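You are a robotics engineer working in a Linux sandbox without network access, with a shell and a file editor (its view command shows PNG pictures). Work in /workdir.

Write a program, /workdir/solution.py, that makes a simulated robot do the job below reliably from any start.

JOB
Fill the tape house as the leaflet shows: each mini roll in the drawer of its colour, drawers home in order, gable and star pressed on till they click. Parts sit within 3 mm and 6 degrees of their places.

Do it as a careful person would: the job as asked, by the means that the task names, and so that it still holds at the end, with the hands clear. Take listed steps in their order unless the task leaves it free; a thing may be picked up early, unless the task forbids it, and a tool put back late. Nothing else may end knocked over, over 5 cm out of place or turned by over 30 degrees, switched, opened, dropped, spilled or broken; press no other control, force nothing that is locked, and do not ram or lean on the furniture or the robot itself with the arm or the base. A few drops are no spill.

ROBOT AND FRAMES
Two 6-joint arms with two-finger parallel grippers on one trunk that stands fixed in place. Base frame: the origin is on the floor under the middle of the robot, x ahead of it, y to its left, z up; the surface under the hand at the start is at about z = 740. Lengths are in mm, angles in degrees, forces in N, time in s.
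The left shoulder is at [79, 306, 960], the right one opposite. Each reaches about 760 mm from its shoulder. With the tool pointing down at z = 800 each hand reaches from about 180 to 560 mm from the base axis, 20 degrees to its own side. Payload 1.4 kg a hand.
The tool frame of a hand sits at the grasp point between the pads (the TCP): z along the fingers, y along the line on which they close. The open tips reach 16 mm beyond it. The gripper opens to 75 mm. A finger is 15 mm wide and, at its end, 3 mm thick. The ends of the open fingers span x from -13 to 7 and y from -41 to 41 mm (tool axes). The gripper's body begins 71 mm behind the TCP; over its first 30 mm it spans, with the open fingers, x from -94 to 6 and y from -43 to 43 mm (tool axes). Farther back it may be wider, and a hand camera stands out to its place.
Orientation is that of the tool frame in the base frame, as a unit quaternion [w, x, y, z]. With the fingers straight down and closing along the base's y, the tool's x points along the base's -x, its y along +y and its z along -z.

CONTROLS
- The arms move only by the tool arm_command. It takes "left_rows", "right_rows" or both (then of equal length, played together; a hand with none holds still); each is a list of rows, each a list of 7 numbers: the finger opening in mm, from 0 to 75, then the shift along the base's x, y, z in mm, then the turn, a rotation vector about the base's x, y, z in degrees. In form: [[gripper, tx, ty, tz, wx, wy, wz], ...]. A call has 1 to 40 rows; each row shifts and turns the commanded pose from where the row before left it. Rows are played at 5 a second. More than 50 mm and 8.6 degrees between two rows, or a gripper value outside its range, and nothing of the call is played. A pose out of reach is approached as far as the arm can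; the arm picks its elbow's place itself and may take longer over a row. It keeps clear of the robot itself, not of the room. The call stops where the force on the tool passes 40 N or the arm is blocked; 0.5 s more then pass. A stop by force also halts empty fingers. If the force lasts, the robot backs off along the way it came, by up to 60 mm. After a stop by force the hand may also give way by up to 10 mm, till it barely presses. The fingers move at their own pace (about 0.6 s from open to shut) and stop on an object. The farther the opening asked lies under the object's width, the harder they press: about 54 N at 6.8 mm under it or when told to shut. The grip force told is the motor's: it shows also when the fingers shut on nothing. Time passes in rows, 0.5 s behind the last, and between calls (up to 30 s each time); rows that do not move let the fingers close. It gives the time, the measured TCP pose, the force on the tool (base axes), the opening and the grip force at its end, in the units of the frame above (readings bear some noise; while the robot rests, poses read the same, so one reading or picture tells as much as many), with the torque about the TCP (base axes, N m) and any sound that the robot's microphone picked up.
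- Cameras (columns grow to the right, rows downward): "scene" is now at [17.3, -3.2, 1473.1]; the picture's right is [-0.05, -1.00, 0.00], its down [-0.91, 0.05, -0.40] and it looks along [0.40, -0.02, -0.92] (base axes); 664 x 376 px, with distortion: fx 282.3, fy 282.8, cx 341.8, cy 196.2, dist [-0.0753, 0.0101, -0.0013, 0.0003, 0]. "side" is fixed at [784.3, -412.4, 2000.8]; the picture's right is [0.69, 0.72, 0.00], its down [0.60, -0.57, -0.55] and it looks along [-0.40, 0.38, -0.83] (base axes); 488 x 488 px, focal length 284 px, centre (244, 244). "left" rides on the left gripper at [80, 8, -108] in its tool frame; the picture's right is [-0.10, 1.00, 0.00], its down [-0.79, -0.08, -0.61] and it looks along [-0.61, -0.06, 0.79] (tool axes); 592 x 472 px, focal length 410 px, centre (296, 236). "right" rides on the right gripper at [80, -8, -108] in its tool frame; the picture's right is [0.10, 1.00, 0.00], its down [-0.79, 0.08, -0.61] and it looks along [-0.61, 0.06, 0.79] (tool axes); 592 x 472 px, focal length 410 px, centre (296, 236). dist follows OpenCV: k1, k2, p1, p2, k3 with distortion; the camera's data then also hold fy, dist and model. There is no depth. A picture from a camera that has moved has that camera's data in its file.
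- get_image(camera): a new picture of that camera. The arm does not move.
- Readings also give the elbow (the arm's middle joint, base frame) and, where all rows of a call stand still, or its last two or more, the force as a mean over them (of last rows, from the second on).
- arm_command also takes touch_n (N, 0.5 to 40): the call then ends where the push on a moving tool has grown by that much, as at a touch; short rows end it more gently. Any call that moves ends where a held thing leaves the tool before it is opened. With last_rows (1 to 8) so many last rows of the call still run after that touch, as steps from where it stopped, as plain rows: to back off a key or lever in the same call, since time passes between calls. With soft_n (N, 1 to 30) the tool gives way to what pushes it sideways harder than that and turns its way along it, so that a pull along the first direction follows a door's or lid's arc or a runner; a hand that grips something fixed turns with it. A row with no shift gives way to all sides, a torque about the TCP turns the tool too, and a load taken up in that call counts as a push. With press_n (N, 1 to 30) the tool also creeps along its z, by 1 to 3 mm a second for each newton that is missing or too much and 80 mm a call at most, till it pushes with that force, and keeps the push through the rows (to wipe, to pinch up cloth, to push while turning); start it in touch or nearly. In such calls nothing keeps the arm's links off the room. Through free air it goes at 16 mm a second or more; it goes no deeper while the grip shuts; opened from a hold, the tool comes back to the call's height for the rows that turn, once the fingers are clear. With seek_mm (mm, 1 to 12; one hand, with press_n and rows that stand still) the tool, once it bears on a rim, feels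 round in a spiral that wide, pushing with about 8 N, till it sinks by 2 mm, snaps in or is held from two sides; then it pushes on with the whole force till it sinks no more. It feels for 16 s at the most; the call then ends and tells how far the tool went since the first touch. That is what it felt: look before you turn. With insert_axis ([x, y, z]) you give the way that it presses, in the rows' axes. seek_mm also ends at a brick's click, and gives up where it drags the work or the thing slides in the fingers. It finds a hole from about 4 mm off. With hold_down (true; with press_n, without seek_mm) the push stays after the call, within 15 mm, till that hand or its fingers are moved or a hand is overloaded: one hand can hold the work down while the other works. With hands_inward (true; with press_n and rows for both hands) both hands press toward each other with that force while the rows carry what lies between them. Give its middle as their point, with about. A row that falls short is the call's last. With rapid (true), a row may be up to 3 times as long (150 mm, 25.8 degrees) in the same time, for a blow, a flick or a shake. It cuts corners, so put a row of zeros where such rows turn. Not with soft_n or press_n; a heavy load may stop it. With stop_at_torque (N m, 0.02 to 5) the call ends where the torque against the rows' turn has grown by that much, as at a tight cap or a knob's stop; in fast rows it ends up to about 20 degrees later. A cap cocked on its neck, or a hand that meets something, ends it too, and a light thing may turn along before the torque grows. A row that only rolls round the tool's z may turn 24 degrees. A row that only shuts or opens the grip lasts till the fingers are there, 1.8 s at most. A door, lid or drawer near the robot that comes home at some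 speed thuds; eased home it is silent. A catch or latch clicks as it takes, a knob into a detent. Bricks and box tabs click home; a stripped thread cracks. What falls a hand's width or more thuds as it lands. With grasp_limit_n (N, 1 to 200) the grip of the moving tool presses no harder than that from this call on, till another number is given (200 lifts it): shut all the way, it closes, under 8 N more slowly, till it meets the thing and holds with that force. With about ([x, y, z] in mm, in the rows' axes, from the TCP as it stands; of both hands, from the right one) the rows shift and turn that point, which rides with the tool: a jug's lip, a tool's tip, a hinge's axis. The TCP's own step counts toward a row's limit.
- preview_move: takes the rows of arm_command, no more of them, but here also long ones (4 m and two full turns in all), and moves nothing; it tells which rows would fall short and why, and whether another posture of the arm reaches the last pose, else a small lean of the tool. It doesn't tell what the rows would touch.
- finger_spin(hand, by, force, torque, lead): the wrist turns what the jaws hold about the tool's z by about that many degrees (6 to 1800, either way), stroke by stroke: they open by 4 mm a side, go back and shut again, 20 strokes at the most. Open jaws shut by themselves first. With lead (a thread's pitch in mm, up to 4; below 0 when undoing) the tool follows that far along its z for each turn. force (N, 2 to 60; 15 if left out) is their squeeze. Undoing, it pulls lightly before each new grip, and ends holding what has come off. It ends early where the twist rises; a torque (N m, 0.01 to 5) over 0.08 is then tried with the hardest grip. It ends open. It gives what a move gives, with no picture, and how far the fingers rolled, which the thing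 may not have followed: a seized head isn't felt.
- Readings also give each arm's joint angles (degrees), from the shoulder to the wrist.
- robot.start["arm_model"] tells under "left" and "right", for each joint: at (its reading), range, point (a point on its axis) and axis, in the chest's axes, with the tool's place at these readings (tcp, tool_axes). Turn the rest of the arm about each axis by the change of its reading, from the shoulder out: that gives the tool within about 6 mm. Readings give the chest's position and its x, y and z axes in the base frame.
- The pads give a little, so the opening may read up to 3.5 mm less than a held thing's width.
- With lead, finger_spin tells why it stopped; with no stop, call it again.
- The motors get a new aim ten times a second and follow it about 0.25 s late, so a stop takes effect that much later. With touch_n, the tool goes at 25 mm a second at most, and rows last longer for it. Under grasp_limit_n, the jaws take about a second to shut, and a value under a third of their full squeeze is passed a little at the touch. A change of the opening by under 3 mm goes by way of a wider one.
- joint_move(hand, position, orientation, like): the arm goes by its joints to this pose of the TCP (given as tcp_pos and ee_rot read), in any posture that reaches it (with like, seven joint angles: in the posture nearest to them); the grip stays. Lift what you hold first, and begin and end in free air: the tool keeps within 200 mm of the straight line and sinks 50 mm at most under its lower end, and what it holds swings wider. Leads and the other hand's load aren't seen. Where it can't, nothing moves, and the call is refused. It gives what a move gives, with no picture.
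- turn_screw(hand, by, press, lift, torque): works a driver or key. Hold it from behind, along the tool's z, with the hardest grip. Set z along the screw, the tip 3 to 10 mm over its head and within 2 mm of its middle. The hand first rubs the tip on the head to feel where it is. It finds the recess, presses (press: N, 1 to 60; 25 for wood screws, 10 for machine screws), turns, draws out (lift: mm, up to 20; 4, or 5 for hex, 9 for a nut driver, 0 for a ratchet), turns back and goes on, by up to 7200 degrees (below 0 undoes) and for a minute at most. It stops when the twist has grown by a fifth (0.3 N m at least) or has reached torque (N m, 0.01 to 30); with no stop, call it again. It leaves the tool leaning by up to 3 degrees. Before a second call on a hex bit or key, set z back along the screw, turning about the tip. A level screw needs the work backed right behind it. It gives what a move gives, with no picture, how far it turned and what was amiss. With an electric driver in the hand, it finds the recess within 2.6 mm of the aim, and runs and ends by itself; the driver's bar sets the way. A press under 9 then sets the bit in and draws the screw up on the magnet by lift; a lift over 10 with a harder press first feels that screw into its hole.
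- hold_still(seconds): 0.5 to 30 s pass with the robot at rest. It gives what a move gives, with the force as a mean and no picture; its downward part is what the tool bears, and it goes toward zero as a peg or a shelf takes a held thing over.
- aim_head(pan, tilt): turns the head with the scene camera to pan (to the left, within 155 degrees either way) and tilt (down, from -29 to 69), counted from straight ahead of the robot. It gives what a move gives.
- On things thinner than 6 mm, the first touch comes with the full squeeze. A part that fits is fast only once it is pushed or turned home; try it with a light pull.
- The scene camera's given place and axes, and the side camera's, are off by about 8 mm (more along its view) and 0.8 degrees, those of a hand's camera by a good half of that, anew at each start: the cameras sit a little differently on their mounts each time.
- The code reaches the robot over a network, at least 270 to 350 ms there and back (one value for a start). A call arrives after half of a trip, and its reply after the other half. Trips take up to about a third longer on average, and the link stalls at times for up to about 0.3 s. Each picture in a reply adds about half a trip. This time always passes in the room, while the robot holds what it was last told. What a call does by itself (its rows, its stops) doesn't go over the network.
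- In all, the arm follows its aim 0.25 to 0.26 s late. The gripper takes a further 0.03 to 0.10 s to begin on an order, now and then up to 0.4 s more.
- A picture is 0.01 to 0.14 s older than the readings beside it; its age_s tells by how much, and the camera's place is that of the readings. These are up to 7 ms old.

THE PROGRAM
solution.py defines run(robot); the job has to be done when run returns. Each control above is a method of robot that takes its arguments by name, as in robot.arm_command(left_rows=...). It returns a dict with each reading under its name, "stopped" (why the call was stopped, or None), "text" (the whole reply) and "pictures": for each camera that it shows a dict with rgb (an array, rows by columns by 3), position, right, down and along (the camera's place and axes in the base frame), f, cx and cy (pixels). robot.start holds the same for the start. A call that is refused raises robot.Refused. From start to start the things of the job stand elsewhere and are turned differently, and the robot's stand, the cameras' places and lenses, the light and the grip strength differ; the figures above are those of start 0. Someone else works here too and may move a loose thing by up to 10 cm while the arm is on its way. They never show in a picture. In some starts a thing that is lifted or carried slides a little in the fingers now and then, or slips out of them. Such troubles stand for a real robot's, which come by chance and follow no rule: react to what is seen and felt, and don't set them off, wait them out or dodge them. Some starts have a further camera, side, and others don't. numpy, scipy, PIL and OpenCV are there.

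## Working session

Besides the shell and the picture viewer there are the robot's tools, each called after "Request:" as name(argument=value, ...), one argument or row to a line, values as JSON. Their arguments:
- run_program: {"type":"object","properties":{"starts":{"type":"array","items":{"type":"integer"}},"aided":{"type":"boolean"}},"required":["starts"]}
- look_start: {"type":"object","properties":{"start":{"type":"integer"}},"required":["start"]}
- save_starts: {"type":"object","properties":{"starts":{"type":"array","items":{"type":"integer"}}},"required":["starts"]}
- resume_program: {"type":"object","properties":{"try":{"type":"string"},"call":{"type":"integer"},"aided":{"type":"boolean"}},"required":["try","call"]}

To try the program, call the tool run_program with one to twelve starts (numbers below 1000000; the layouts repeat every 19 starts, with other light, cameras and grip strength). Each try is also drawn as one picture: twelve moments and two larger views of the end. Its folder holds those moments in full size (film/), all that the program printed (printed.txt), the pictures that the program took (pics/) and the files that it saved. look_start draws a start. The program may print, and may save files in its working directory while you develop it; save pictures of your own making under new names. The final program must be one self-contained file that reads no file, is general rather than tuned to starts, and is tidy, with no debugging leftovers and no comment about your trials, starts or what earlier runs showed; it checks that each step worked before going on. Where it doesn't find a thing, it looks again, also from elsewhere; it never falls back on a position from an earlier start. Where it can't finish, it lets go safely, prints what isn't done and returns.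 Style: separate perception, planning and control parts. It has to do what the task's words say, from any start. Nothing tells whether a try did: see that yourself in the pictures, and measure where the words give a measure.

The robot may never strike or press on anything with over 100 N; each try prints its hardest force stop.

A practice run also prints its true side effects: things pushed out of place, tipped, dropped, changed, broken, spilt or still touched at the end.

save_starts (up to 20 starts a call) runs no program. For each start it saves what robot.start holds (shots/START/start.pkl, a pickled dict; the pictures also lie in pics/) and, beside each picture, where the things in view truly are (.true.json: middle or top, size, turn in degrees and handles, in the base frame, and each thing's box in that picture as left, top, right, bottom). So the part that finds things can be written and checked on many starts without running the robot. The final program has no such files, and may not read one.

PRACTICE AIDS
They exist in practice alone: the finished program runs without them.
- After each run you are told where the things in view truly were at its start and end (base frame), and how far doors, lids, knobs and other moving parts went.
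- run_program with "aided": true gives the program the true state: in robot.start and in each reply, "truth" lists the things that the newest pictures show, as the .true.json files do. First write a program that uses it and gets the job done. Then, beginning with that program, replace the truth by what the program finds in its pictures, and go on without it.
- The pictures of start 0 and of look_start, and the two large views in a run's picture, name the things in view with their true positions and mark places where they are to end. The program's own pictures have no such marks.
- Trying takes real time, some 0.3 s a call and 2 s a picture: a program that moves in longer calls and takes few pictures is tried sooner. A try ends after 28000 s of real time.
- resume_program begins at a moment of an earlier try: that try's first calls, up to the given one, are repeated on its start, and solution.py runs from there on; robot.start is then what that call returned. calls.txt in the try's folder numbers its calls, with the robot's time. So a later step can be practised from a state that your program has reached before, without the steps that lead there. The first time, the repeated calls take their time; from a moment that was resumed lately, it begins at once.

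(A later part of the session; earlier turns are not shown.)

```bash
cd /workdir/dev/src; cat 00_head* 10_geometry* 20_shapes* 30_kin*
```

```text
"""Fill the tape house: rolls into drawers, drawers home in order, then the gable and the star."""

import functools
import itertools
import math

import cv2
import numpy as np
from scipy.optimize import linear_sum_assignment
from scipy.spatial import ConvexHull
from scipy.spatial.transform import Rotation

cv2.setNumThreads(1)
# =============================================================================
# Geometry. Poses are 4 x 4 matrices (or stacks of them), in mm and degrees.
# =============================================================================

def pose(position=(0, 0, 0), rotation=None):
    matrix = np.eye(4)
    matrix[:3, 3] = position
    if rotation is not None:
        matrix[:3, :3] = rotation
    return matrix


def identities(shape):
    matrix = np.zeros((*shape, 4, 4))
    matrix[...] = np.eye(4)
    return matrix


def shift(x=0.0, y=0.0, z=0.0):
    matrix = identities(np.broadcast(x, y, z).shape)
    matrix[..., 0, 3], matrix[..., 1, 3], matrix[..., 2, 3] = x, y, z
    return matrix


def turn(axis, angle):
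    """A turn about the axis "x", "y" or "z"."""
    i, j = {"x": (1, 2), "y": (2, 0), "z": (0, 1)}[axis]
    angle = np.radians(angle)
    matrix = identities(angle.shape)
    matrix[..., i, i] = matrix[..., j, j] = np.cos(angle)
    matrix[..., j, i] = np.sin(angle)
    matrix[..., i, j] = -matrix[..., j, i]
    return matrix


def upright(x, y, z, yaw):
    return shift(x, y, z) @ turn("z", yaw)


def yaw_of(matrix):
    return np.degrees(np.arctan2(matrix[..., 1, 0] - matrix[..., 0, 1], matrix[..., 0, 0] + matrix[..., 1, 1]))


def lean_of(matrix):
    return np.degrees(np.arccos(matrix[..., 2, 2].clip(-1, 1)))


def levelled(matrix):
    return upright(*matrix[:3, 3], yaw_of(matrix))


def wrap(angle, period=360.0):
    return (angle + period / 2) % period - period / 2


def inverse(matrix):
    result = identities(matrix.shape[:-2])
    result[..., :3, :3] = matrix[..., :3, :3].swapaxes(-1, -2)
    result[..., :3, 3:] = -result[..., :3, :3] @ matrix[..., :3, 3:]
    return result


def carry(matrix, points):
    """Points moved by a pose, or by each pose of a stack."""
    moved = np.asarray(points, float) @ matrix[..., :3, :3].swapaxes(-1, -2)
    return moved + (matrix[:3, 3] if matrix.ndim == 2 else matrix[..., None, :3, 3])


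def from_step(step):
    """The pose of a shift (three numbers) and a rotation vector (three more)."""
    return pose(step[:3], cv2.Rodrigues(np.radians(np.asarray(step[3:], float)))[0])


def turn_vector(rotation):
    return Rotation.from_matrix(rotation).as_rotvec(degrees=True)


def to_step(matrix):
    return np.r_[matrix[:3, 3], turn_vector(matrix[:3, :3])]


def step_map(matrix):
    """Restates small steps made in the frame of a pose as steps in the frame around it."""
    rotation = matrix[:3, :3]
    result = np.zeros((6, 6))
    result[:3, :3] = result[3:, 3:] = rotation
    result[:3, 3:] = np.radians(np.cross(matrix[:3, 3], rotation.T).T)
    return result


def between(start, end, count):
    """Poses on the straight way from start to end, both included."""
    shares = np.linspace(0, 1, count + 1)[:, None]
    poses = identities([count + 1])
    swing = turn_vector(end[:3, :3] @ start[:3, :3].T)
    poses[:, :3, :3] = Rotation.from_rotvec(shares * swing, degrees=True).as_matrix() @ start[:3, :3]
    poses[:, :3, 3] = start[:3, 3] + shares * (end[:3, 3] - start[:3, 3])
    return poses


def gap(a, b):
    """Level distance between the origins of poses."""
    return np.linalg.norm(a[..., :2, 3] - b[..., :2, 3], axis=-1)


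def grid(*axes):
    """One flat array for each axis; together they run through all combinations."""
    return [values.ravel() for values in np.meshgrid(*axes, indexing="ij")]


def box(x, y, z):
    return np.array(grid(x, y, z), float).T


def prism(outline, axis, ends):
    """The corners of a convex outline drawn out along an axis (0, 1 or 2)."""
    return np.vstack([np.insert(np.array(outline, float), axis, end, axis=1) for end in ends])


def circle(radius, count, centre=(0, 0)):
    angles = np.arange(count) * 2 * np.pi / count
    return np.c_[np.cos(angles), np.sin(angles)] * radius + centre


def stroke(start, end, spacing):
    """Evenly spaced points on a straight line, with its direction."""
    start, span = np.array(start, float), np.subtract(end, start)
    length = np.linalg.norm(span)
    count = max(1, round(length / spacing))
    return start + np.outer((np.arange(count) + 0.5) / count, span), np.tile(span / length, (count, 1))


def outline_strokes(outline, axis, level, spacing):
    corners = prism(outline, axis, [level])
    return [stroke(a, b, spacing) for a, b in zip(corners, np.roll(corners, 1, axis=0))]


def ring_stroke(radius, centre, axis, level, count):
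    return (prism(circle(radius, count, centre), axis, [level]),
            prism(circle(1, count)[:, ::-1] * (-1, 1), axis, [0]))


def oblong(first, second):
    """The outline of a rectangle, given its extent along two axes."""
    return [(first[0], second[0]), (first[1], second[0]), (first[1], second[1]), (first[0], second[1])]


class Solids:
    """A union of convex solids, each given by its corners."""

    def __init__(self, corners):
        self.corners = corners
        self.hulls = [ConvexHull(c) for c in corners]
        self.faces = [h.equations[np.unique(h.equations.round(3) + 0.0, axis=0, return_index=True)[1]]
                      for h in self.hulls]
        most = max(len(f) for f in self.faces)
        self.planes = np.array([np.vstack([f] + [f[:1]] * (most - len(f))) for f in self.faces])
        every = np.vstack(corners)
        self.bounds = np.array([every.min(axis=0), every.max(axis=0)])
        self.centre = self.bounds.mean(axis=0)
        self.radius = np.linalg.norm(every - self.centre, axis=1).max()

    def heights(self, points):
        flat = self.planes.reshape(-1, 4)
        return (flat[:, :3] @ points.T + flat[:, 3:]).reshape(*self.planes.shape[:2], len(points))

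    def distance(self, points):
        """A lower bound of each point's distance; below zero inside."""
        return self.heights(points).max(axis=1).min(axis=0)

    def hides(self, points, eye, skin=0.15):
        """Whether the line of sight from each point to the eye passes through a solid."""
        start = self.heights(points) + skin
        slope = self.heights(eye[None]) + skin - start
        slope[np.abs(slope) < 1e-9] = 1e-9
        crossing = -start / slope
        enter = np.where(slope < 0, crossing, 0.0).max(axis=1).clip(0.0)
        leave = np.where(slope > 0, crossing, 1.0).min(axis=1).clip(None, 1.0)
        return (enter < leave).any(axis=0)

    def creases(self, spacing):
        """Points on the true edges of the union, with the edges' directions."""
        points, directions = [], []
        around = circle(0.25, 24) @ turn("z", 4.0)[:2, :2]
        for corners, faces in zip(self.corners, self.faces):
            on = np.abs(corners @ faces[:, :3].T + faces[:, 3]) < 0.01
            for i, j in itertools.combinations(range(len(corners)), 2):
                shared = faces[on[i] & on[j], :3]
                if len(shared) != 2 or shared[0] @ shared[1] > 0.9:
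                    continue
                spots, along = stroke(corners[i], corners[j], spacing)
                ring = around @ np.array([shared[0], np.cross(along[0], shared[0])])
                filled = self.distance((spots[:, None] + ring).reshape(-1, 3)) < 0
                filled = filled.reshape(len(spots), -1).mean(axis=1)
                keep = (np.abs(filled - 0.5) > 0.06) & (filled < 0.94)
                points.append(spots[keep])
                directions.append(along[keep])
        points, directions = np.vstack(points), np.vstack(directions)
        single = np.unique(points.round(1), axis=0, return_index=True)[1]
        return points[single], directions[single]

    def surface(self, spacing):
        """All corners, and points spread over the faces about that far apart."""
        points = []
        for corners, hull in zip(self.corners, self.hulls):
            for a, b, c in corners[hull.simplices]:
                steps = int(2 * np.linalg.norm([a - b, b - c, c - a], axis=1).max() / spacing) + 2
                u, v = grid(np.linspace(0, 1, steps), np.linspace(0, 1, steps))
                inside = u + v < 1.001
                points.append(a + np.outer(u[inside], b - a) + np.outer(v[inside], c - a))
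        points = np.vstack(points)
        points = points[self.distance(points) > -0.1]
        single = np.unique((points / spacing).round(), axis=0, return_index=True)[1]
        return np.vstack([points[single], *self.corners])


class Shape:
    """A rigid thing: solids that hide, lines that show, its bulk, and spots that bear its colour."""

    def __init__(self, solids, spacing=None, rounded=(), lines=(), bulk=None, paint=None):
        self.solids = Solids([*solids, *rounded])
        lines = [*lines, *([Solids(solids).creases(spacing)] if spacing else [])]
        self.points, self.directions = (np.vstack(part) for part in zip(*lines))
        self.bulk = Solids(bulk) if bulk else self.solids
        self.skin = self.bulk.surface(max(7.0, self.bulk.radius / 9))
        self.paint = paint
# =============================================================================
# The kit and the hand. A part's x runs from its front to its back; z = 0 is its foot.
# =============================================================================

TABLE = 740.0
TABLE_AREA = np.array([(180.0, -800.0), (900.0, 800.0)])
RIM_WIDTH = 12.0
MAX_OPENING = 75.0

# The leaflet's order: the upper row from left to right, then the lower row.
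COLOURS = ("red", "white", "green", "yellow", "blue", "orange", "purple", "pink")
CUBBY_PITCH = 53.65
CUBBIES = {colour: shift(24.3, CUBBY_PITCH * (1.5 - k % 4), 53.65 if k < 4 else 22.1)
           for k, colour in enumerate(COLOURS)}
ROLL_SEAT = shift(z=4.5)
GABLE_SEAT = shift(28.0, 0.0, 93.3)
STAR_SEAT = shift(z=70.0)
GABLE_IN_HOLDER = shift(z=16.0)
STAR_IN_BLOCK = shift(z=18.0)


def roll_shape():
    rings = ((17.5, 15.0, 32), (17.5, 0.7, 32), (13.2, 15.0, 16), (10.85, 15.0, 24))
    return Shape([], rounded=[prism(circle(17.5, 16), 2, (0, 15))],
                 lines=[ring_stroke(radius, (0, 0), 2, level, count) for radius, level, count in rings],
                 paint=np.vstack([prism(circle(15.4, 20), 2, [15.0]), prism(circle(17.5, 16), 2, (2.5, 12.5))]))


def drawer_shape():
    outer, inner, height = (-24, 24), (-21, 21), (0, 26)
    walls = [box((-24, -21), outer, height), box((21, 24), outer, height), box(inner, (-24, -21), height),
             box(inner, (21, 24), height), box(inner, inner, (0, 4.5))]
    knob = [prism(circle(5.4, 12, (0, 13)), 0, (-35.8, -29.3)), prism(circle(3.5, 6, (0, 13)), 0, (-29.3, -24))]
    across = (-15, -8, 8, 15)
    return Shape(walls, 4.3, knob, [ring_stroke(5.5, (0, 13), 0, x, 12) for x in (-35.8, -29.3)],
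                 bulk=[box(outer, outer, height), box((-36, -24), (-5.5, 5.5), (7.5, 18.5))],
                 paint=np.vstack([box(across, (-24, -21, 21, 24), (17, 22)), box((-24, -21, 21, 24), across, (17, 22)),
                                  box(across, across, [4.5])]))


def house_shape():
    sides = [-109.3, *(CUBBY_PITCH * k + edge for k in (-1.5, -0.5, 0.5, 1.5) for edge in (-24.8, 24.8)), 109.3]
    base, top = box((-1, 84.3), (-114.5, 114.5), (0, 22.1)), box((0, 56), (-114.7, 114.7), (81.3, 93.3))
    walls = [box((0, 48.4), sides[k:k + 2], (22.1, 81.3)) for k in range(0, 10, 2)]
    back, shelf = box((48.4, 52.4), (-109.3, 109.3), (22.1, 81.3)), box((0, 48.4), sides[1::7], (49.6, 53.65))
    holes = [ring_stroke(4.1, (28, y), 2, 93.3, 12) for y in (-60, 60)]
    band = outline_strokes(oblong((-108.9, 108.9), (2.8, 18.4)), 0, -1.0, 6.3)
    return Shape([base, top, back, shelf, *walls], 6.3, lines=holes + band,
                 bulk=[base, top, box((0, 52.4), (-109.3, 109.3), (22, 82))])


def gable_shape():
    board = prism([(-112.5, 0), (112.5, 0), (112.5, 6), (11, 70), (-11, 70), (-112.5, 6)], 0, (-8, 8))
    marks = [*outline_strokes([(-99, 3.7), (99, 3.7), (0, 66.7)], 0, -8.0, 6.3),
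             *outline_strokes(oblong((-2.65, 2.65), (-5.25, 5.25)), 2, 70.0, 2.1),
             ring_stroke(16.0, (0, 29.6), 0, -8.0, 20)]
    return Shape([board], 6.3, lines=marks)


def star_shape():
    angles = np.radians(36 * np.arange(10))
    outline = np.c_[np.sin(angles), np.cos(angles)] * np.tile([[24.0], [11.4]], (5, 1)) + (0, 33)
    rays = [prism([outline[k - 1], outline[k], outline[k + 1], (0, 33)], 0, (-6, 6)) for k in range(0, 10, 2)]
    return Shape([*rays, box((-6, 6), (-6.5, 6.5), (0, 33))], 2.7, paint=box((-6, 6), (-6, 0, 6), (28, 33, 38)))


def leaflet_shape():
    sheet = [(0, -206, 0), (0, 206, 0), (128, 206, 262), (128, -206, 262)]
    return Shape([np.array([*sheet, (140, -206, 0), (140, 206, 0)], float)],
                 lines=[stroke(sheet[k - 1], sheet[k], 7.0) for k in (0, 1, 2)])


def finger_shape(side):
    """One finger, with its pad in the plane y = 0."""
    profile = ((16, -4.5, 1.5), (3, -17, 3.85), (-11, -27, 6.35), (-50, -55, 22.5), (-62, -64, 23))
    sections = [box((back, 7), (0, side * thickness), [z]) for z, back, thickness in profile]
    outer = [(7, side * thickness, z) for z, _, thickness in profile]
    lines = [stroke(outer[0], outer[2], 1.5), stroke(outer[2], outer[3], 2.0),
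             stroke((7, 0.4 * side, 16), (7, 1.1 * side, 16), 0.15)]
    return Shape([np.vstack(sections[:3]), np.vstack(sections[2:])], lines=lines)


def joined(*parts):
    """Shapes, each with its shift, as one shape."""
    return Shape([carry(place, corners) for shape, place in parts for corners in shape.solids.corners],
                 lines=[(carry(place, shape.points), shape.directions) for shape, place in parts])


ROLL, DRAWER, HOUSE, GABLE, STAR = roll_shape(), drawer_shape(), house_shape(), gable_shape(), star_shape()
HOLDER = Shape([box((-30, 30), (-125, 125), (0, 16))], 6.3)
BLOCK = Shape([box((-25, 25), (-30, 30), (0, 18))], 3.1)
FULL_HOLDER = joined((HOLDER, np.eye(4)), (GABLE, GABLE_IN_HOLDER))
FULL_BLOCK = joined((BLOCK, np.eye(4)), (STAR, STAR_IN_BLOCK))
STANDS = {FULL_HOLDER: (HOLDER, GABLE, GABLE_IN_HOLDER), FULL_BLOCK: (BLOCK, STAR, STAR_IN_BLOCK)}
LEAFLET = leaflet_shape()
FINGERS = {side: finger_shape(side) for side in (1, -1)}
PALM = Shape([box((-70, 8), (-58, 58), (-100, -58))], 20.0)


def hand_parts(tool, opening):
    """The shapes of a gripper, each with its pose."""
    return [(PALM, tool), *((FINGERS[side], tool @ shift(y=side * opening / 2)) for side in FINGERS)]
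# =============================================================================
# Kinematics: the arm as drawn, and as it truly stands
# =============================================================================

JOINT_LOW = np.array([-148.0, -88.0, 17.0, -88.0, 2.0, -118.0])
JOINT_HIGH = np.array([173.0, 118.0, 175.0, 88.0, 178.0, 118.0])
UPPER_ARM, FOREARM, WRIST_LINK = 264.0, np.array([-60.0, 245.0]), 74.0
FLANGE_TO_TOOL = shift(44.0, 0.0, 166.3)
LINK_MASSES = ((1.47, (0, 0, 130)), (0.98, (-50, 0, 125)), (0.47, (-35, 0, 55)), (0.4, (0, 0, 10)),
               (0.55, (0, 0, 75)))
FINGERS_DOWN = turn("y", 180.0)


def pointing(yaw, tilt, roll=0.0):
    """The tool pointing down, tilted toward the direction yaw and rolled about its own z."""
    return turn("z", yaw) @ turn("y", np.negative(tilt)) @ turn("z", roll) @ FINGERS_DOWN


class Chain:
    """One arm's links. Side is +1 for the left arm and -1 for the right, its mirror image."""

    def __init__(self, side, chest):
        self.side = side
        self.shoulder = np.add(chest, (60.0, 300.0 * side, 0.0))
        mirror = np.diag([1.0, side, 1.0, 1.0])
        self.mount = mirror @ from_step([79.7, 7.8, -107.9, -28.44, -31.38, 91.77]) @ np.diag([side, 1.0, 1.0, 1.0])

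    def frames(self, joints):
        """The frames of the six joints and of the tool."""
        q = np.moveaxis(joints, -1, 0)
        links = (pose(self.shoulder) @ turn("z", -self.side * q[0]),
                 shift(20.0) @ turn("y", q[1]),
                 shift(z=UPPER_ARM) @ turn("y", q[2]),
                 shift(FOREARM[0], 0.0, FOREARM[1]) @ turn("y", q[3]),
                 shift(z=WRIST_LINK) @ turn("x", self.side * (90 - q[4])),
                 turn("z", -self.side * q[5]),
                 FLANGE_TO_TOOL)
        return list(itertools.accumulate(links, np.matmul))

    def tool(self, joints):
        return self.frames(joints)[-1]

    def axes(self, frames):
        """The directions about which the joints' angles grow."""
        signs = (-self.side, 1, 1, 1, -self.side, -self.side)
        return [sign * frame[..., :3, k] for frame, sign, k in zip(frames, signs, (2, 1, 1, 1, 0, 2))]

    def twists(self, frames):
        """The step about the origin that a degree of each joint gives, as six columns."""
        axes = np.array(self.axes(frames))
        return np.c_[np.radians(np.cross([frame[:3, 3] for frame in frames[:6]], axes)), axes].T

    def loads(self, joints):
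        """The torque (N m) that the arm's own weight puts on each joint."""
        frames = self.frames(joints)
        axes = self.axes(frames)
        loads, moment, mass = np.zeros(np.shape(joints)), 0.0, 0.0
        for k in range(5, 0, -1):
            link_mass, centre = LINK_MASSES[k - 1]
            mass += link_mass
            moment = moment + link_mass * (frames[k] @ (*centre, 1.0))[..., :3]
            lever = moment - mass * frames[k][..., :3, 3]
            loads[..., k] = 9.81e-3 * (lever[..., 0] * axes[k][..., 1] - lever[..., 1] * axes[k][..., 0])
        return loads

    def solve(self, tool):
        """The joint angles for tool poses; not a number where the arm is too short."""
        wrist = (tool @ inverse(FLANGE_TO_TOOL))[..., :3, 3] - self.shoulder
        azimuth = np.degrees(np.arctan2(wrist[..., 1], wrist[..., 0]))
        hand = turn("z", -azimuth) @ tool @ FINGERS_DOWN
        pitch = np.arctan2(hand[..., 0, 2], hand[..., 2, 2])
        sway = np.degrees(np.arcsin(-hand[..., 1, 2].clip(-1, 1)))
        roll = np.degrees(np.arctan2(hand[..., 1, 0], hand[..., 1, 1]))
        out = np.hypot(wrist[..., 0], wrist[..., 1]) - 20.0 + WRIST_LINK * np.sin(pitch)
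        up = wrist[..., 2] + WRIST_LINK * np.cos(pitch)
        forearm = np.linalg.norm(FOREARM)
        cosine = (out ** 2 + up ** 2 - UPPER_ARM ** 2 - forearm ** 2) / (2 * UPPER_ARM * forearm)
        bend = np.arccos(np.where(np.abs(cosine) <= 1, cosine, np.nan))
        lift = np.arctan2(out, up) - np.arctan2(forearm * np.sin(bend), UPPER_ARM + forearm * np.cos(bend))
        elbow = bend - np.arctan2(*FOREARM)
        return np.stack([-self.side * azimuth, np.degrees(lift), np.degrees(elbow),
                         np.degrees(pitch - lift - elbow) + 180, 90 + self.side * sway, self.side * roll], axis=-1)

    def sharpen(self, joints, position):
        """Coarsely read joint angles, corrected by the finer reading of the tool's position."""
        frames = self.frames(joints)
        rates = (step_map(pose(-frames[-1][:3, 3])) @ self.twists(frames))[:3]
        miss = position - frames[-1][:3, 3]
        return joints + rates.T @ np.linalg.solve(rates @ rates.T + 2.0 * np.eye(3), miss)


def slack(joints):
    """How many degrees are left to the nearest joint limit."""
    return np.nan_to_num(np.minimum(joints - JOINT_LOW, JOINT_HIGH - joints).min(axis=-1), nan=-90.0)


class ArmModel:
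    """Where a hand truly is, given its motors' readings and the faults estimated so far."""

    OFFSETS, FLEX, BASE, MOUNT, WANDER = (slice(k, k + 6) for k in range(0, 30, 6))
    EXPECTED = np.r_[np.zeros(6), 0, 0.05, 0.2, 0.35, 0.8, 0, 0, 0, 0, 0, -0.8, 0, np.zeros(12)]
    WANDER_SPREAD = np.array([0.5, 0.5, 0.5, 0.08, 0.08, 0.08])
    SPREAD = np.r_[1.5, 1.5, 2, 3, 2, 2.5, 0.01, 0.05, 0.15, 0.4, 0.6, 0.01, 10, 10, 10, 0.4, 0.8, 0.1,
                   2.5, 2.5, 5, 0.5, 0.5, 0.5, WANDER_SPREAD]
    BACKLASH = np.array([0.14, 0.04, 0.02, 0.02, 0.06, 0.05])

    def __init__(self, name, chest, estimate):
        self.name = name
        self.chain = Chain(1 if name == "left" else -1, chest)
        self.estimate = estimate
        self.slot = estimate.add(self.EXPECTED, self.SPREAD)
        self.joints = None
        self.heading = np.zeros(6)
        self.travelled = 0.0
        self.opening = MAX_OPENING
        self.known = None, None

    def read(self, joints, opening):
        if self.joints is not None:
            self.heading = (self.heading + (joints - self.joints) / self.BACKLASH).clip(-1, 1)
            self.travelled += np.linalg.norm(joints - self.joints)
        self.joints, self.opening = joints, max(0.0, opening)

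    @property
    def faults(self):
        return self.estimate.mean[self.slot]

    @property
    def base(self):
        return pose(self.chain.shoulder) @ from_step(self.faults[self.BASE]) @ pose(-self.chain.shoulder)

    def bending(self, joints):
        return self.faults[self.OFFSETS] + self.faults[self.FLEX] * self.chain.loads(joints)

    def frames(self, joints, heading=0.0):
        base = self.base
        frames = [base @ f for f in self.chain.frames(joints + self.bending(joints) - self.BACKLASH * heading)]
        frames[-1] = frames[-1] @ from_step(self.faults[self.WANDER])
        return frames

    def solve(self, tool):
        """The readings at which the tool truly has these poses, backlash aside."""
        true = self.chain.solve(inverse(self.base) @ tool @ inverse(from_step(self.faults[self.WANDER])))
        return true - self.bending(true - self.bending(true))

    @property
    def pose(self):
        state = self.joints.tobytes(), self.faults.tobytes()
        if state != self.known[0]:
            self.known = state, self.frames(self.joints, self.heading)[-1]
        return self.known[1]

    @property
    def mount(self):
        return self.chain.mount @ from_step(self.faults[self.MOUNT])

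    @property
    def camera(self):
        return self.pose @ self.mount

    def rates(self):
        """The tool's step about the origin for a unit of each unknown."""
        frames = self.frames(self.joints, self.heading)
        twists = self.chain.twists(frames)
        block = np.hstack([twists, twists * self.chain.loads(self.joints), step_map(pose(self.chain.shoulder)),
                           np.zeros((6, 6)), step_map(frames[-1])])
        return self.estimate.columns(self.slot, block)

    def mount_rates(self):
        """The same for the camera, as far as it does not move with the tool."""
        return self.estimate.columns(self.slot[self.MOUNT], step_map(self.camera))

    def forget_wander(self):
        """What the model leaves unexplained fades as the arm moves on."""
        kept = 0.9 * math.exp(-self.travelled / 40)
        self.estimate.fade(self.slot[self.WANDER], kept, self.WANDER_SPREAD * math.sqrt(1 - kept ** 2))
        self.travelled = 0.0
```

```bash
cd /workdir/dev/src; cat 40_vision* 45_est*
```

```text
# =============================================================================
# Perception: edges in a hand camera's picture, matched with the shapes
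# =============================================================================

def edge_grain(slope_x, slope_y):
    """How clearly edges run in which direction, as vectors at twice their normals' angle."""
    xx, yy, xy = (np.einsum("ijk,ijk->ij", a, b)
                  for a, b in ((slope_x, slope_x), (slope_y, slope_y), (slope_x, slope_y)))
    strength = xx + yy + CLEAR_EDGE ** 2
    return np.dstack([(xx - yy) / strength, 2 * xy / strength])


def blurred(image, width):
    return cv2.GaussianBlur(image, (0, 0), width)


def doubled(normals):
    return np.c_[normals[:, 0] ** 2 - normals[:, 1] ** 2, 2 * normals[:, 0] * normals[:, 1]]


def slopes(image):
    return cv2.Scharr(image, -1, 1, 0, scale=1 / 32), cv2.Scharr(image, -1, 0, 1, scale=1 / 32)


CLEAR_EDGE = 0.03
EDGE_NOISE = 1.2
TONE_MIX = np.array([[0.4, 0.45, 0.15], [1.0, -1.0, 0.0], [-0.5, -0.5, 1.0]], np.float32)


class Picture:
    """A hand camera's picture. Poses given to it are in the camera's frame."""

    def __init__(self, data):
        self.rgb = np.ascontiguousarray(data["rgb"])
        self.focal = data["f"]
        self.centre = np.array([data["cx"], data["cy"]]) - 0.5
        self.size = np.array(self.rgb.shape[1::-1])
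        self.tone = cv2.transform(cv2.log(blurred(self.rgb.astype(np.float32), 0.7) + 20), TONE_MIX)
        self.slopes = slopes(self.tone)

    def grains(self):
        """The edge grain, blurred much and little."""
        grain = edge_grain(*self.slopes)
        return blurred(grain, 2.0), blurred(grain, 0.6)

    def pixels(self, points):
        return points[..., :2] / np.maximum(points[..., 2:], 1.0) * self.focal + self.centre

    def at(self, image, pixels):
        return cv2.remap(image, pixels[None].astype(np.float32), None, cv2.INTER_LINEAR)[0]

    def sees(self, points, screens):
        """Which points lie in the picture, behind none of the screens (shapes with poses)."""
        pixels = self.pixels(points)
        seen = (points[:, 2] > 20) & (pixels > 3).all(axis=1) & (pixels < self.size - 4).all(axis=1)
        for shape, place in screens:
            centre = carry(place, shape.solids.centre)
            share = (points @ centre / (points ** 2).sum(axis=1)).clip(0, 1)
            near = seen & (np.linalg.norm(points * share[:, None] - centre, axis=1) < shape.solids.radius)
            if near.any():
                back = inverse(place)
                seen[near] = ~shape.solids.hides(carry(back, points[near]), back[:3, 3])
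        return seen

    def lines(self, points, directions):
        """For edge points: their pixels, their normals, and how much of their length shows."""
        pixels = self.pixels(points)
        along = self.pixels(points + 0.1 * directions) - pixels
        length = np.linalg.norm(along, axis=1) + 1e-9
        return pixels, np.c_[-along[:, 1], along[:, 0]] / length[:, None], 10 * length * points[:, 2] / self.focal

    def edge_offsets(self, pixels, normals, reach):
        """The way along each normal to the likeliest edge, and that edge's clarity from 0 to 1."""
        steps = np.linspace(-reach - 1, reach + 1, 4 * math.ceil(reach) + 5)
        spots = (pixels[:, None] + steps[:, None] * normals[:, None]).astype(np.float32)
        slope_x, slope_y = (cv2.remap(s, spots, None, cv2.INTER_CUBIC) for s in self.slopes)
        nx, ny = normals.T[:, :, None, None].astype(np.float32)
        across = np.sqrt(((slope_x * nx + slope_y * ny) ** 2).sum(axis=2))
        along = np.sqrt(((slope_y * nx - slope_x * ny) ** 2).sum(axis=2))[:, 1:-1]
        middle = across[:, 1:-1]
        peak = (middle >= across[:, :-2]) & (middle > across[:, 2:]) & (middle > 1.5 * along)
        clarity = peak * middle ** 2 / (middle ** 2 + (0.7 * CLEAR_EDGE) ** 2)
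        rows = np.arange(len(pixels))
        best = (clarity * np.exp(-0.5 * (steps[1:-1] / (0.6 * reach)) ** 2)).argmax(axis=1)
        before, top, after = (across[rows, best + k] for k in range(3))
        refinement = ((after - before) / np.maximum(2 * top - before - after, 1e-9)).clip(-1, 1)
        return steps[best + 1] + refinement * (steps[1] - steps[0]) / 2, clarity[rows, best]

    def contrast(self, channel, high, low, hidden):
        """For each row of point pairs, how plainly a channel is higher at the one than at the other."""
        values, clear = [], True
        for points in (high, low):
            pixels = self.pixels(points).astype(np.float32)
            values.append(cv2.remap(channel, pixels, None, cv2.INTER_LINEAR))
            clear &= (cv2.remap(1 - hidden, pixels, None, cv2.INTER_NEAREST) > 0) & (points[..., 2] > 50)
        return (clear * (((values[0] - values[1]) / 0.25).clip(0, 1) - 0.4)).sum(axis=1)

    def silhouettes(self, screens, grow):
        mask = np.zeros(self.rgb.shape[:2], np.uint8)
        for shape, place in screens:
            for corners in shape.bulk.corners:
                points = carry(place, corners)
                if (points[:, 2] > 5).all():
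                    cv2.fillConvexPoly(mask, cv2.convexHull(self.pixels(points).astype(np.int32)), 1)
        return cv2.dilate(mask, np.ones((2 * grow + 1,) * 2, np.uint8))


class Sighting:
    """A shape fitted to a picture's edges, starting from a guess with a 6 x 6 spread.

    Support is the share of its edges that were found; balance is the same for its worst direction.
    """

    def __init__(self, picture, shape, guess, spread, screens):
        self.picture, self.shape, self.screens = picture, shape, screens
        self.guess = self.pose = guess
        self.spread = spread + 1e-6 * np.eye(6)
        self.information, self.pull = np.zeros((6, 6)), np.zeros(6)
        self.weights = np.zeros(0)
        self.support = self.evidence = self.balance = 0.0
        self.distance = np.linalg.norm(carry(guess, shape.solids.centre))
        self.coarseness = max(1.0, 0.4 * picture.focal / self.distance)
        self.find_shown()
        if len(self.shown) >= 16:
            self.search()
            self.refine()

    def project(self, chosen):
        points = carry(self.pose, self.shape.points[chosen])
        return points, *self.picture.lines(points, self.shape.directions[chosen] @ self.pose[:3, :3].T)

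    def find_shown(self):
        """Notes which edge points show, and what share they are of those that face the camera."""
        points, _, _, length = self.project(slice(None))
        facing = (length > 0.25) & ~self.shape.solids.hides(self.shape.points, inverse(self.pose)[:3, 3])
        self.shown = np.flatnonzero(facing)[self.picture.sees(points[facing], self.screens)]
        self.share = len(self.shown) / max(1, facing.sum())

    def rates(self, chosen, points, normals):
        """Pixels along each normal for a unit step of the shape in its own frame."""
        slope = np.c_[normals, -(normals * points[:, :2]).sum(axis=1) / points[:, 2]]
        slope = slope * self.picture.focal / points[:, 2:] @ self.pose[:3, :3]
        return np.c_[slope, np.radians(np.cross(self.shape.points[chosen], slope))]

    def search(self):
        """Tries poses all over the spread, where that is wider than an edge's reach."""
        chosen = self.shown[::max(1, len(self.shown) // 90)]
        points, pixels, normals, _ = self.project(chosen)
        root = np.linalg.cholesky(self.spread)
        moves = np.stack([self.rates(chosen, points, np.tile(axis, (len(chosen), 1))) @ root for axis in np.eye(2)], 1)
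        width = np.sqrt((moves ** 2).sum(axis=(1, 2)).mean())
        if width < 1.2:
            return
        dice = np.random.default_rng(0)
        tries = np.vstack([np.zeros(6), 1.3 * dice.normal(size=(int(min(4000, 150 + 40 * width ** 2)), 6))])
        moves, pixels, wanted = (np.float32(a) for a in (moves.reshape(-1, 6).T, pixels, doubled(normals).ravel()))
        coarse, fine = self.picture.grains
        for grain, scatter in ((coarse, 0.5), (coarse, 0.3), (fine, 0.2), (fine, 0.1), (fine, 0.0)):
            spots = pixels + (np.float32(tries) @ moves).reshape(len(tries), -1, 2)
            fits = cv2.remap(grain, spots, None, cv2.INTER_LINEAR).reshape(len(tries), -1) @ wanted / len(chosen)
            best = tries[np.argsort(0.002 * (tries ** 2).sum(axis=1) - fits)[:12]]
            tries = np.vstack([best, np.repeat(best, 20, axis=0) + scatter * dice.normal(size=(240, 6))])
        self.pose = self.pose @ from_step(root @ best[0])

    def refine(self):
        stiffness = np.linalg.inv(self.spread)
        coarseness = self.coarseness
        for reach in (3.5, 3.0, 2.5, 2.0, 2.0):
            if reach in (3.5, 2.5):
                self.find_shown()
                if len(self.shown) < 16:
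                    self.support = self.evidence = 0.0
                    return
            points, pixels, normals, _ = self.project(self.shown)
            offsets, clarity = self.picture.edge_offsets(pixels, normals, reach * coarseness)
            self.weights = clarity / (1 + (offsets / (0.5 * reach * coarseness)) ** 2) ** 2
            rates = self.rates(self.shown, points, normals) / coarseness
            self.information = rates.T @ (rates * self.weights[:, None])
            self.pull = rates.T @ (self.weights * offsets / coarseness)
            strayed = to_step(inverse(self.guess) @ self.pose)
            step = np.linalg.solve(self.information + stiffness, self.pull - stiffness @ strayed)
            self.pose = self.pose @ from_step(step)
            self.pull -= self.information @ step
        self.support, self.evidence = self.weights.mean(), self.weights.sum()
        possible = rates[:, :2].T @ rates[:, :2] + 0.1 * np.eye(2)
        self.balance = np.linalg.eigvals(np.linalg.solve(possible, self.information[:2, :2])).real.min()

    def measurement(self, guess):
        """As a linear measurement of the step from a guess: its rates, its value and its noise."""
        values, vectors = np.linalg.eigh(self.information)
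        roots, vectors = np.sqrt(values[values > 1e-3]), vectors[:, values > 1e-3].T
        rates = roots[:, None] * vectors
        value = rates @ to_step(inverse(guess) @ self.pose) + vectors @ self.pull / roots
        floor = np.repeat([0.15, 10.0 / self.shape.solids.radius], 3)
        return rates, value, EDGE_NOISE ** 2 * np.eye(len(roots)) + rates * floor ** 2 @ rates.T

    def knob_votes(self):
        """How well a drawer's knob shows on each of its four sides, from the present front on."""
        votes = np.zeros(4)
        knob = DRAWER.points[:, 0] < -25
        for k, place in enumerate(self.pose @ turn("z", 90.0 * np.arange(4))):
            points = carry(place, DRAWER.points[knob])
            pixels, normals, length = self.picture.lines(points, DRAWER.directions[knob] @ place[:3, :3].T)
            shown = self.picture.sees(points, [*self.screens, (DRAWER, place)]) & (length > 0.25)
            if shown.sum() > 3:
                offsets, clarity = self.picture.edge_offsets(pixels[shown], normals[shown], 2 * self.coarseness)
                votes[k] = (clarity / (1 + (offsets / self.coarseness) ** 2) ** 2 - 0.25).sum()
        return votes

    def colour(self):
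        """The middling colour of the shape's painted spots, if enough of them show."""
        points = carry(self.pose, self.shape.paint)
        points = points[self.picture.sees(points, [*self.screens, (self.shape, self.pose)])]
        if len(points) < 5:
            return None
        return np.median(np.log(self.picture.at(self.picture.rgb, self.picture.pixels(points)) + 8.0), axis=0)


class Finder:
    """Finds where a shape may stand, by the level outline that it has at one height."""

    def __init__(self, shape, level, symmetry, cell, yaw_step, least_score, most):
        self.shape, self.level, self.symmetry, self.cell = shape, level, symmetry, cell
        self.least_score, self.most = least_score, most
        self.yaws = np.arange(0.0, symmetry, yaw_step) if symmetry else np.zeros(1)
        flat = (np.abs(shape.points[:, 2] - level) < 0.5) & (np.abs(shape.directions[:, 2]) < 0.1)
        self.middle = shift(*(shape.points[flat].min(axis=0) + shape.points[flat].max(axis=0))[:2] / 2)
        self.points, self.directions = carry(inverse(self.middle), shape.points[flat]), shape.directions[flat]
        self.reach = math.ceil(np.linalg.norm(self.points[:, :2], axis=1).max() / cell)

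    def plan_view(self, picture, camera, hidden):
        """The edge grain as seen from above at the outline's height, and that view's corner."""
        corner = camera[:2, 3] + 0.35 * SIGHT * camera[:2, 2] / np.linalg.norm(camera[:2, 2]) - 0.7 * SIGHT
        size = (round(1.4 * SIGHT / self.cell),) * 2
        plane = inverse(camera)[:3] @ [[self.cell, 0, corner[0]], [0, self.cell, corner[1]],
                                       [0, 0, TABLE + self.level], [0, 0, 1]]
        lens = np.array([[picture.focal, 0, picture.centre[0]], [0, picture.focal, picture.centre[1]], [0, 0, 1]])
        tone = blurred(picture.tone, 0.35 * self.cell)
        tone, clear = (cv2.warpPerspective(image, lens @ plane, size, flags=cv2.INTER_LINEAR | cv2.WARP_INVERSE_MAP)
                       for image in (tone, 1 - hidden))
        columns, rows = np.arange(size[0]), np.arange(size[1])[:, None]
        depth = plane[2, 0] * columns + plane[2, 1] * rows + plane[2, 2]
        clear = cv2.erode(clear, np.ones((5, 5), np.uint8)) * ((depth > 60) & (depth < SIGHT))
        return blurred(edge_grain(*(slope * clear[..., None] for slope in slopes(tone))), 0.9), corner

    def candidates(self, picture, camera, hidden):
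        """Likely poses on the table, the best first."""
        grain, corner = self.plan_view(picture, camera, hidden)
        grain = cv2.copyMakeBorder(grain, *[self.reach] * 4, cv2.BORDER_CONSTANT).transpose(2, 0, 1).copy()
        height, width = np.subtract(grain.shape[1:], 2 * self.reach)
        scores = []
        for yaw in self.yaws:
            spin = turn("z", yaw)
            cells = np.rint(carry(spin, self.points)[:, :2] / self.cell).astype(int) + self.reach
            stencil = np.zeros((2, 2 * self.reach + 1, 2 * self.reach + 1), np.float32)
            np.add.at(stencil.transpose(2, 1, 0), tuple(cells.T), -doubled(carry(spin, self.directions)) / len(cells))
            scores.append(sum(cv2.matchTemplate(g, s, cv2.TM_CCORR) for g, s in zip(grain, stencil)))
        best = np.max(scores, axis=0)
        rows, columns = np.nonzero((best == cv2.dilate(best, np.ones((9, 9)))) & (best > self.least_score))
        found = []
        for k in np.argsort(-best[rows, columns]):
            spot = corner + self.cell * np.array([columns[k], rows[k]])
            if (spot > TABLE_AREA[0]).all() and (spot < TABLE_AREA[1]).all():
                yaw = self.yaws[np.argmax([score[rows[k], columns[k]] for score in scores])]
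                found.append(upright(*spot, TABLE, yaw) @ inverse(self.middle))
        return found[:self.most]

    def twins(self, place):
        """The poses that share an outline with this one."""
        turns = np.arange(0.0, 360.0, self.symmetry or 360)
        return place @ self.middle @ turn("z", turns) @ inverse(self.middle)


class LeafletFinder(Finder):
    """The leaflet's lower edge tells its heading, and its bright sides tell its place along that edge."""

    def candidates(self, picture, camera, hidden):
        places = [twin for place in super().candidates(picture, camera, hidden) for twin in self.twins(place)
                  if abs(yaw_of(twin)) < 40 and twin[0, 3] > 550]
        if not places:
            return []
        places = np.concatenate([place @ shift(y=np.arange(-240.0, 240.0, 3.0)) for place in places])
        sides = self.shape.points[(self.shape.points[:, 2] > 0) & (self.shape.points[:, 2] < 200)]
        inner, outer = (carry(inverse(camera) @ places, sides * (1, scale, 1)) for scale in (0.98, 1.02))
        scores = picture.contrast(picture.tone[..., 0], inner, outer, hidden)
        return [places[scores.argmax()]] if scores.max() > 4 else []


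def find_rim(picture, camera, hidden, side):
    """The table's wooden rim on the left (+1) or right (-1): how plain it is, its y at x = 0, and its slope."""
    offsets, slants = (values[:, None] for values in grid(np.arange(380.0, 950.0, 3.0), np.arange(-0.16, 0.17, 0.02)))
    x = np.arange(200.0, 850.0, 16.0)
    line = np.stack(np.broadcast_arrays(x, side * offsets + slants * (x - 500), TABLE), axis=-1)
    table, rim = (carry(inverse(camera), line + (0, side * beside, 0)) for beside in (-7.0, 6.0))
    scores = picture.contrast(picture.tone[..., 2], table, rim, hidden)
    inner = np.flatnonzero(scores >= min(scores.max(), max(4.0, 0.7 * scores.max())))
    inner = inner[offsets[inner, 0] < offsets[inner, 0].min() + 20]
    best = inner[scores[inner].argmax()]
    return scores[best], side * offsets[best, 0] - 500 * slants[best, 0], slants[best, 0]


SIGHT = 600.0
FINDERS = {ROLL: Finder(ROLL, 15.0, 0, 2.0, 0, 0.4, 7), DRAWER: Finder(DRAWER, 26.0, 90, 2.0, 10.0, 0.3, 7),
           HOUSE: Finder(HOUSE, 93.3, 180, 4.0, 4.0, 0.12, 8),
           FULL_HOLDER: Finder(FULL_HOLDER, 16.0, 180, 4.0, 4.0, 0.14, 3),
           FULL_BLOCK: Finder(FULL_BLOCK, 18.0, 180, 2.5, 10.0, 0.14, 4),
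           LEAFLET: LeafletFinder(LEAFLET, 0.0, 180, 5.0, 3.0, 0.14, 4)}
# =============================================================================
# Perception: one estimate of the arms' faults and of where all things are
# =============================================================================

class Estimate:
    """A Gaussian belief about all unknown numbers. A slot is the index array of some of them."""

    def __init__(self):
        self.mean, self.spread = np.zeros(0), np.zeros((0, 0))

    def add(self, mean, deviations):
        slot = len(self.mean) + np.arange(len(mean))
        self.mean = np.r_[self.mean, mean]
        self.spread = np.pad(self.spread, (0, len(mean)))
        self.loosen(slot, deviations)
        return slot

    def loosen(self, slot, deviations):
        self.spread[slot, slot] += np.square(deviations)

    def fade(self, slot, kept, deviations):
        self.mean[slot] *= kept
        self.spread[slot] *= kept
        self.spread[:, slot] *= kept
        self.loosen(slot, deviations)

    def columns(self, slot, block):
        rates = np.zeros((len(block), len(self.mean)))
        rates[:, slot] = block
        return rates

    def doubt(self, rates):
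        return rates @ self.spread @ rates.T

    def surprise(self, rates, miss, noise):
        return miss @ np.linalg.solve(self.doubt(rates) + noise, miss)

    def absorb(self, rates, miss, noise):
        shared = rates @ self.spread
        gain = np.linalg.solve(shared @ rates.T + noise, shared).T
        self.mean += gain @ miss
        self.spread -= gain @ shared
        self.spread = (self.spread + self.spread.T) / 2


def sliding(level, yaw):
    """The deviations of a thing that may have slid over the table."""
    return np.array([level, level, 0.0, 0.0, 0.0, yaw])


def floating(way, angle):
    """The deviations of a thing that may have moved in any way."""
    return np.repeat([way, angle], 3).astype(float)


class Thing:
    """Something that stands on the table, or whose bearer is another thing or an arm."""

    def __init__(self, shape, estimate, slot):
        self.shape, self.estimate, self.slot = shape, estimate, slot
        self.name = None
        self.bearer, self.seat = None, np.eye(4)
        self.tints, self.knob_votes = [], np.zeros(4)
        self.sighting = None
        self.seen = self.missed = 0

    def put(self, bearer, seat, deviations):
        self.bearer, self.seat = bearer, seat
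        self.estimate.fade(self.slot, 0.0, deviations)

    def put_on_table(self, place, deviations):
        self.put(None, upright(*place[:2, 3], TABLE, yaw_of(place)), deviations)

    def loosen(self, deviations):
        self.estimate.loosen(self.slot, deviations * (1, 1, 1, 1, 1, self.shape is not ROLL))

    def spin(self, angle):
        """Renames the sides of a thing that looks the same when turned by this angle."""
        spun = turn("z", angle)
        change = step_map(inverse(spun))
        self.seat = self.seat @ spun
        self.estimate.mean[self.slot] = change @ self.estimate.mean[self.slot]
        self.estimate.spread[self.slot] = change @ self.estimate.spread[self.slot]
        self.estimate.spread[:, self.slot] = self.estimate.spread[:, self.slot] @ change.T
        self.knob_votes = np.roll(self.knob_votes, -round(angle / 90))

    @property
    def place(self):
        """The pose in the bearer's frame."""
        return self.seat @ from_step(self.estimate.mean[self.slot])

    @property
    def pose(self):
        return self.bearer.pose @ self.place if self.bearer else self.place

    @property
    def root(self):
        """What it moves with: itself, a thing on the table or an arm."""
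        return self.bearer.root if isinstance(self.bearer, Thing) else self.bearer or self

    @property
    def tint(self):
        return np.median(self.tints, axis=0) if self.tints else np.zeros(2)

    def rates(self):
        own = self.estimate.columns(self.slot, step_map(self.pose))
        return own + self.bearer.rates() if self.bearer else own
```

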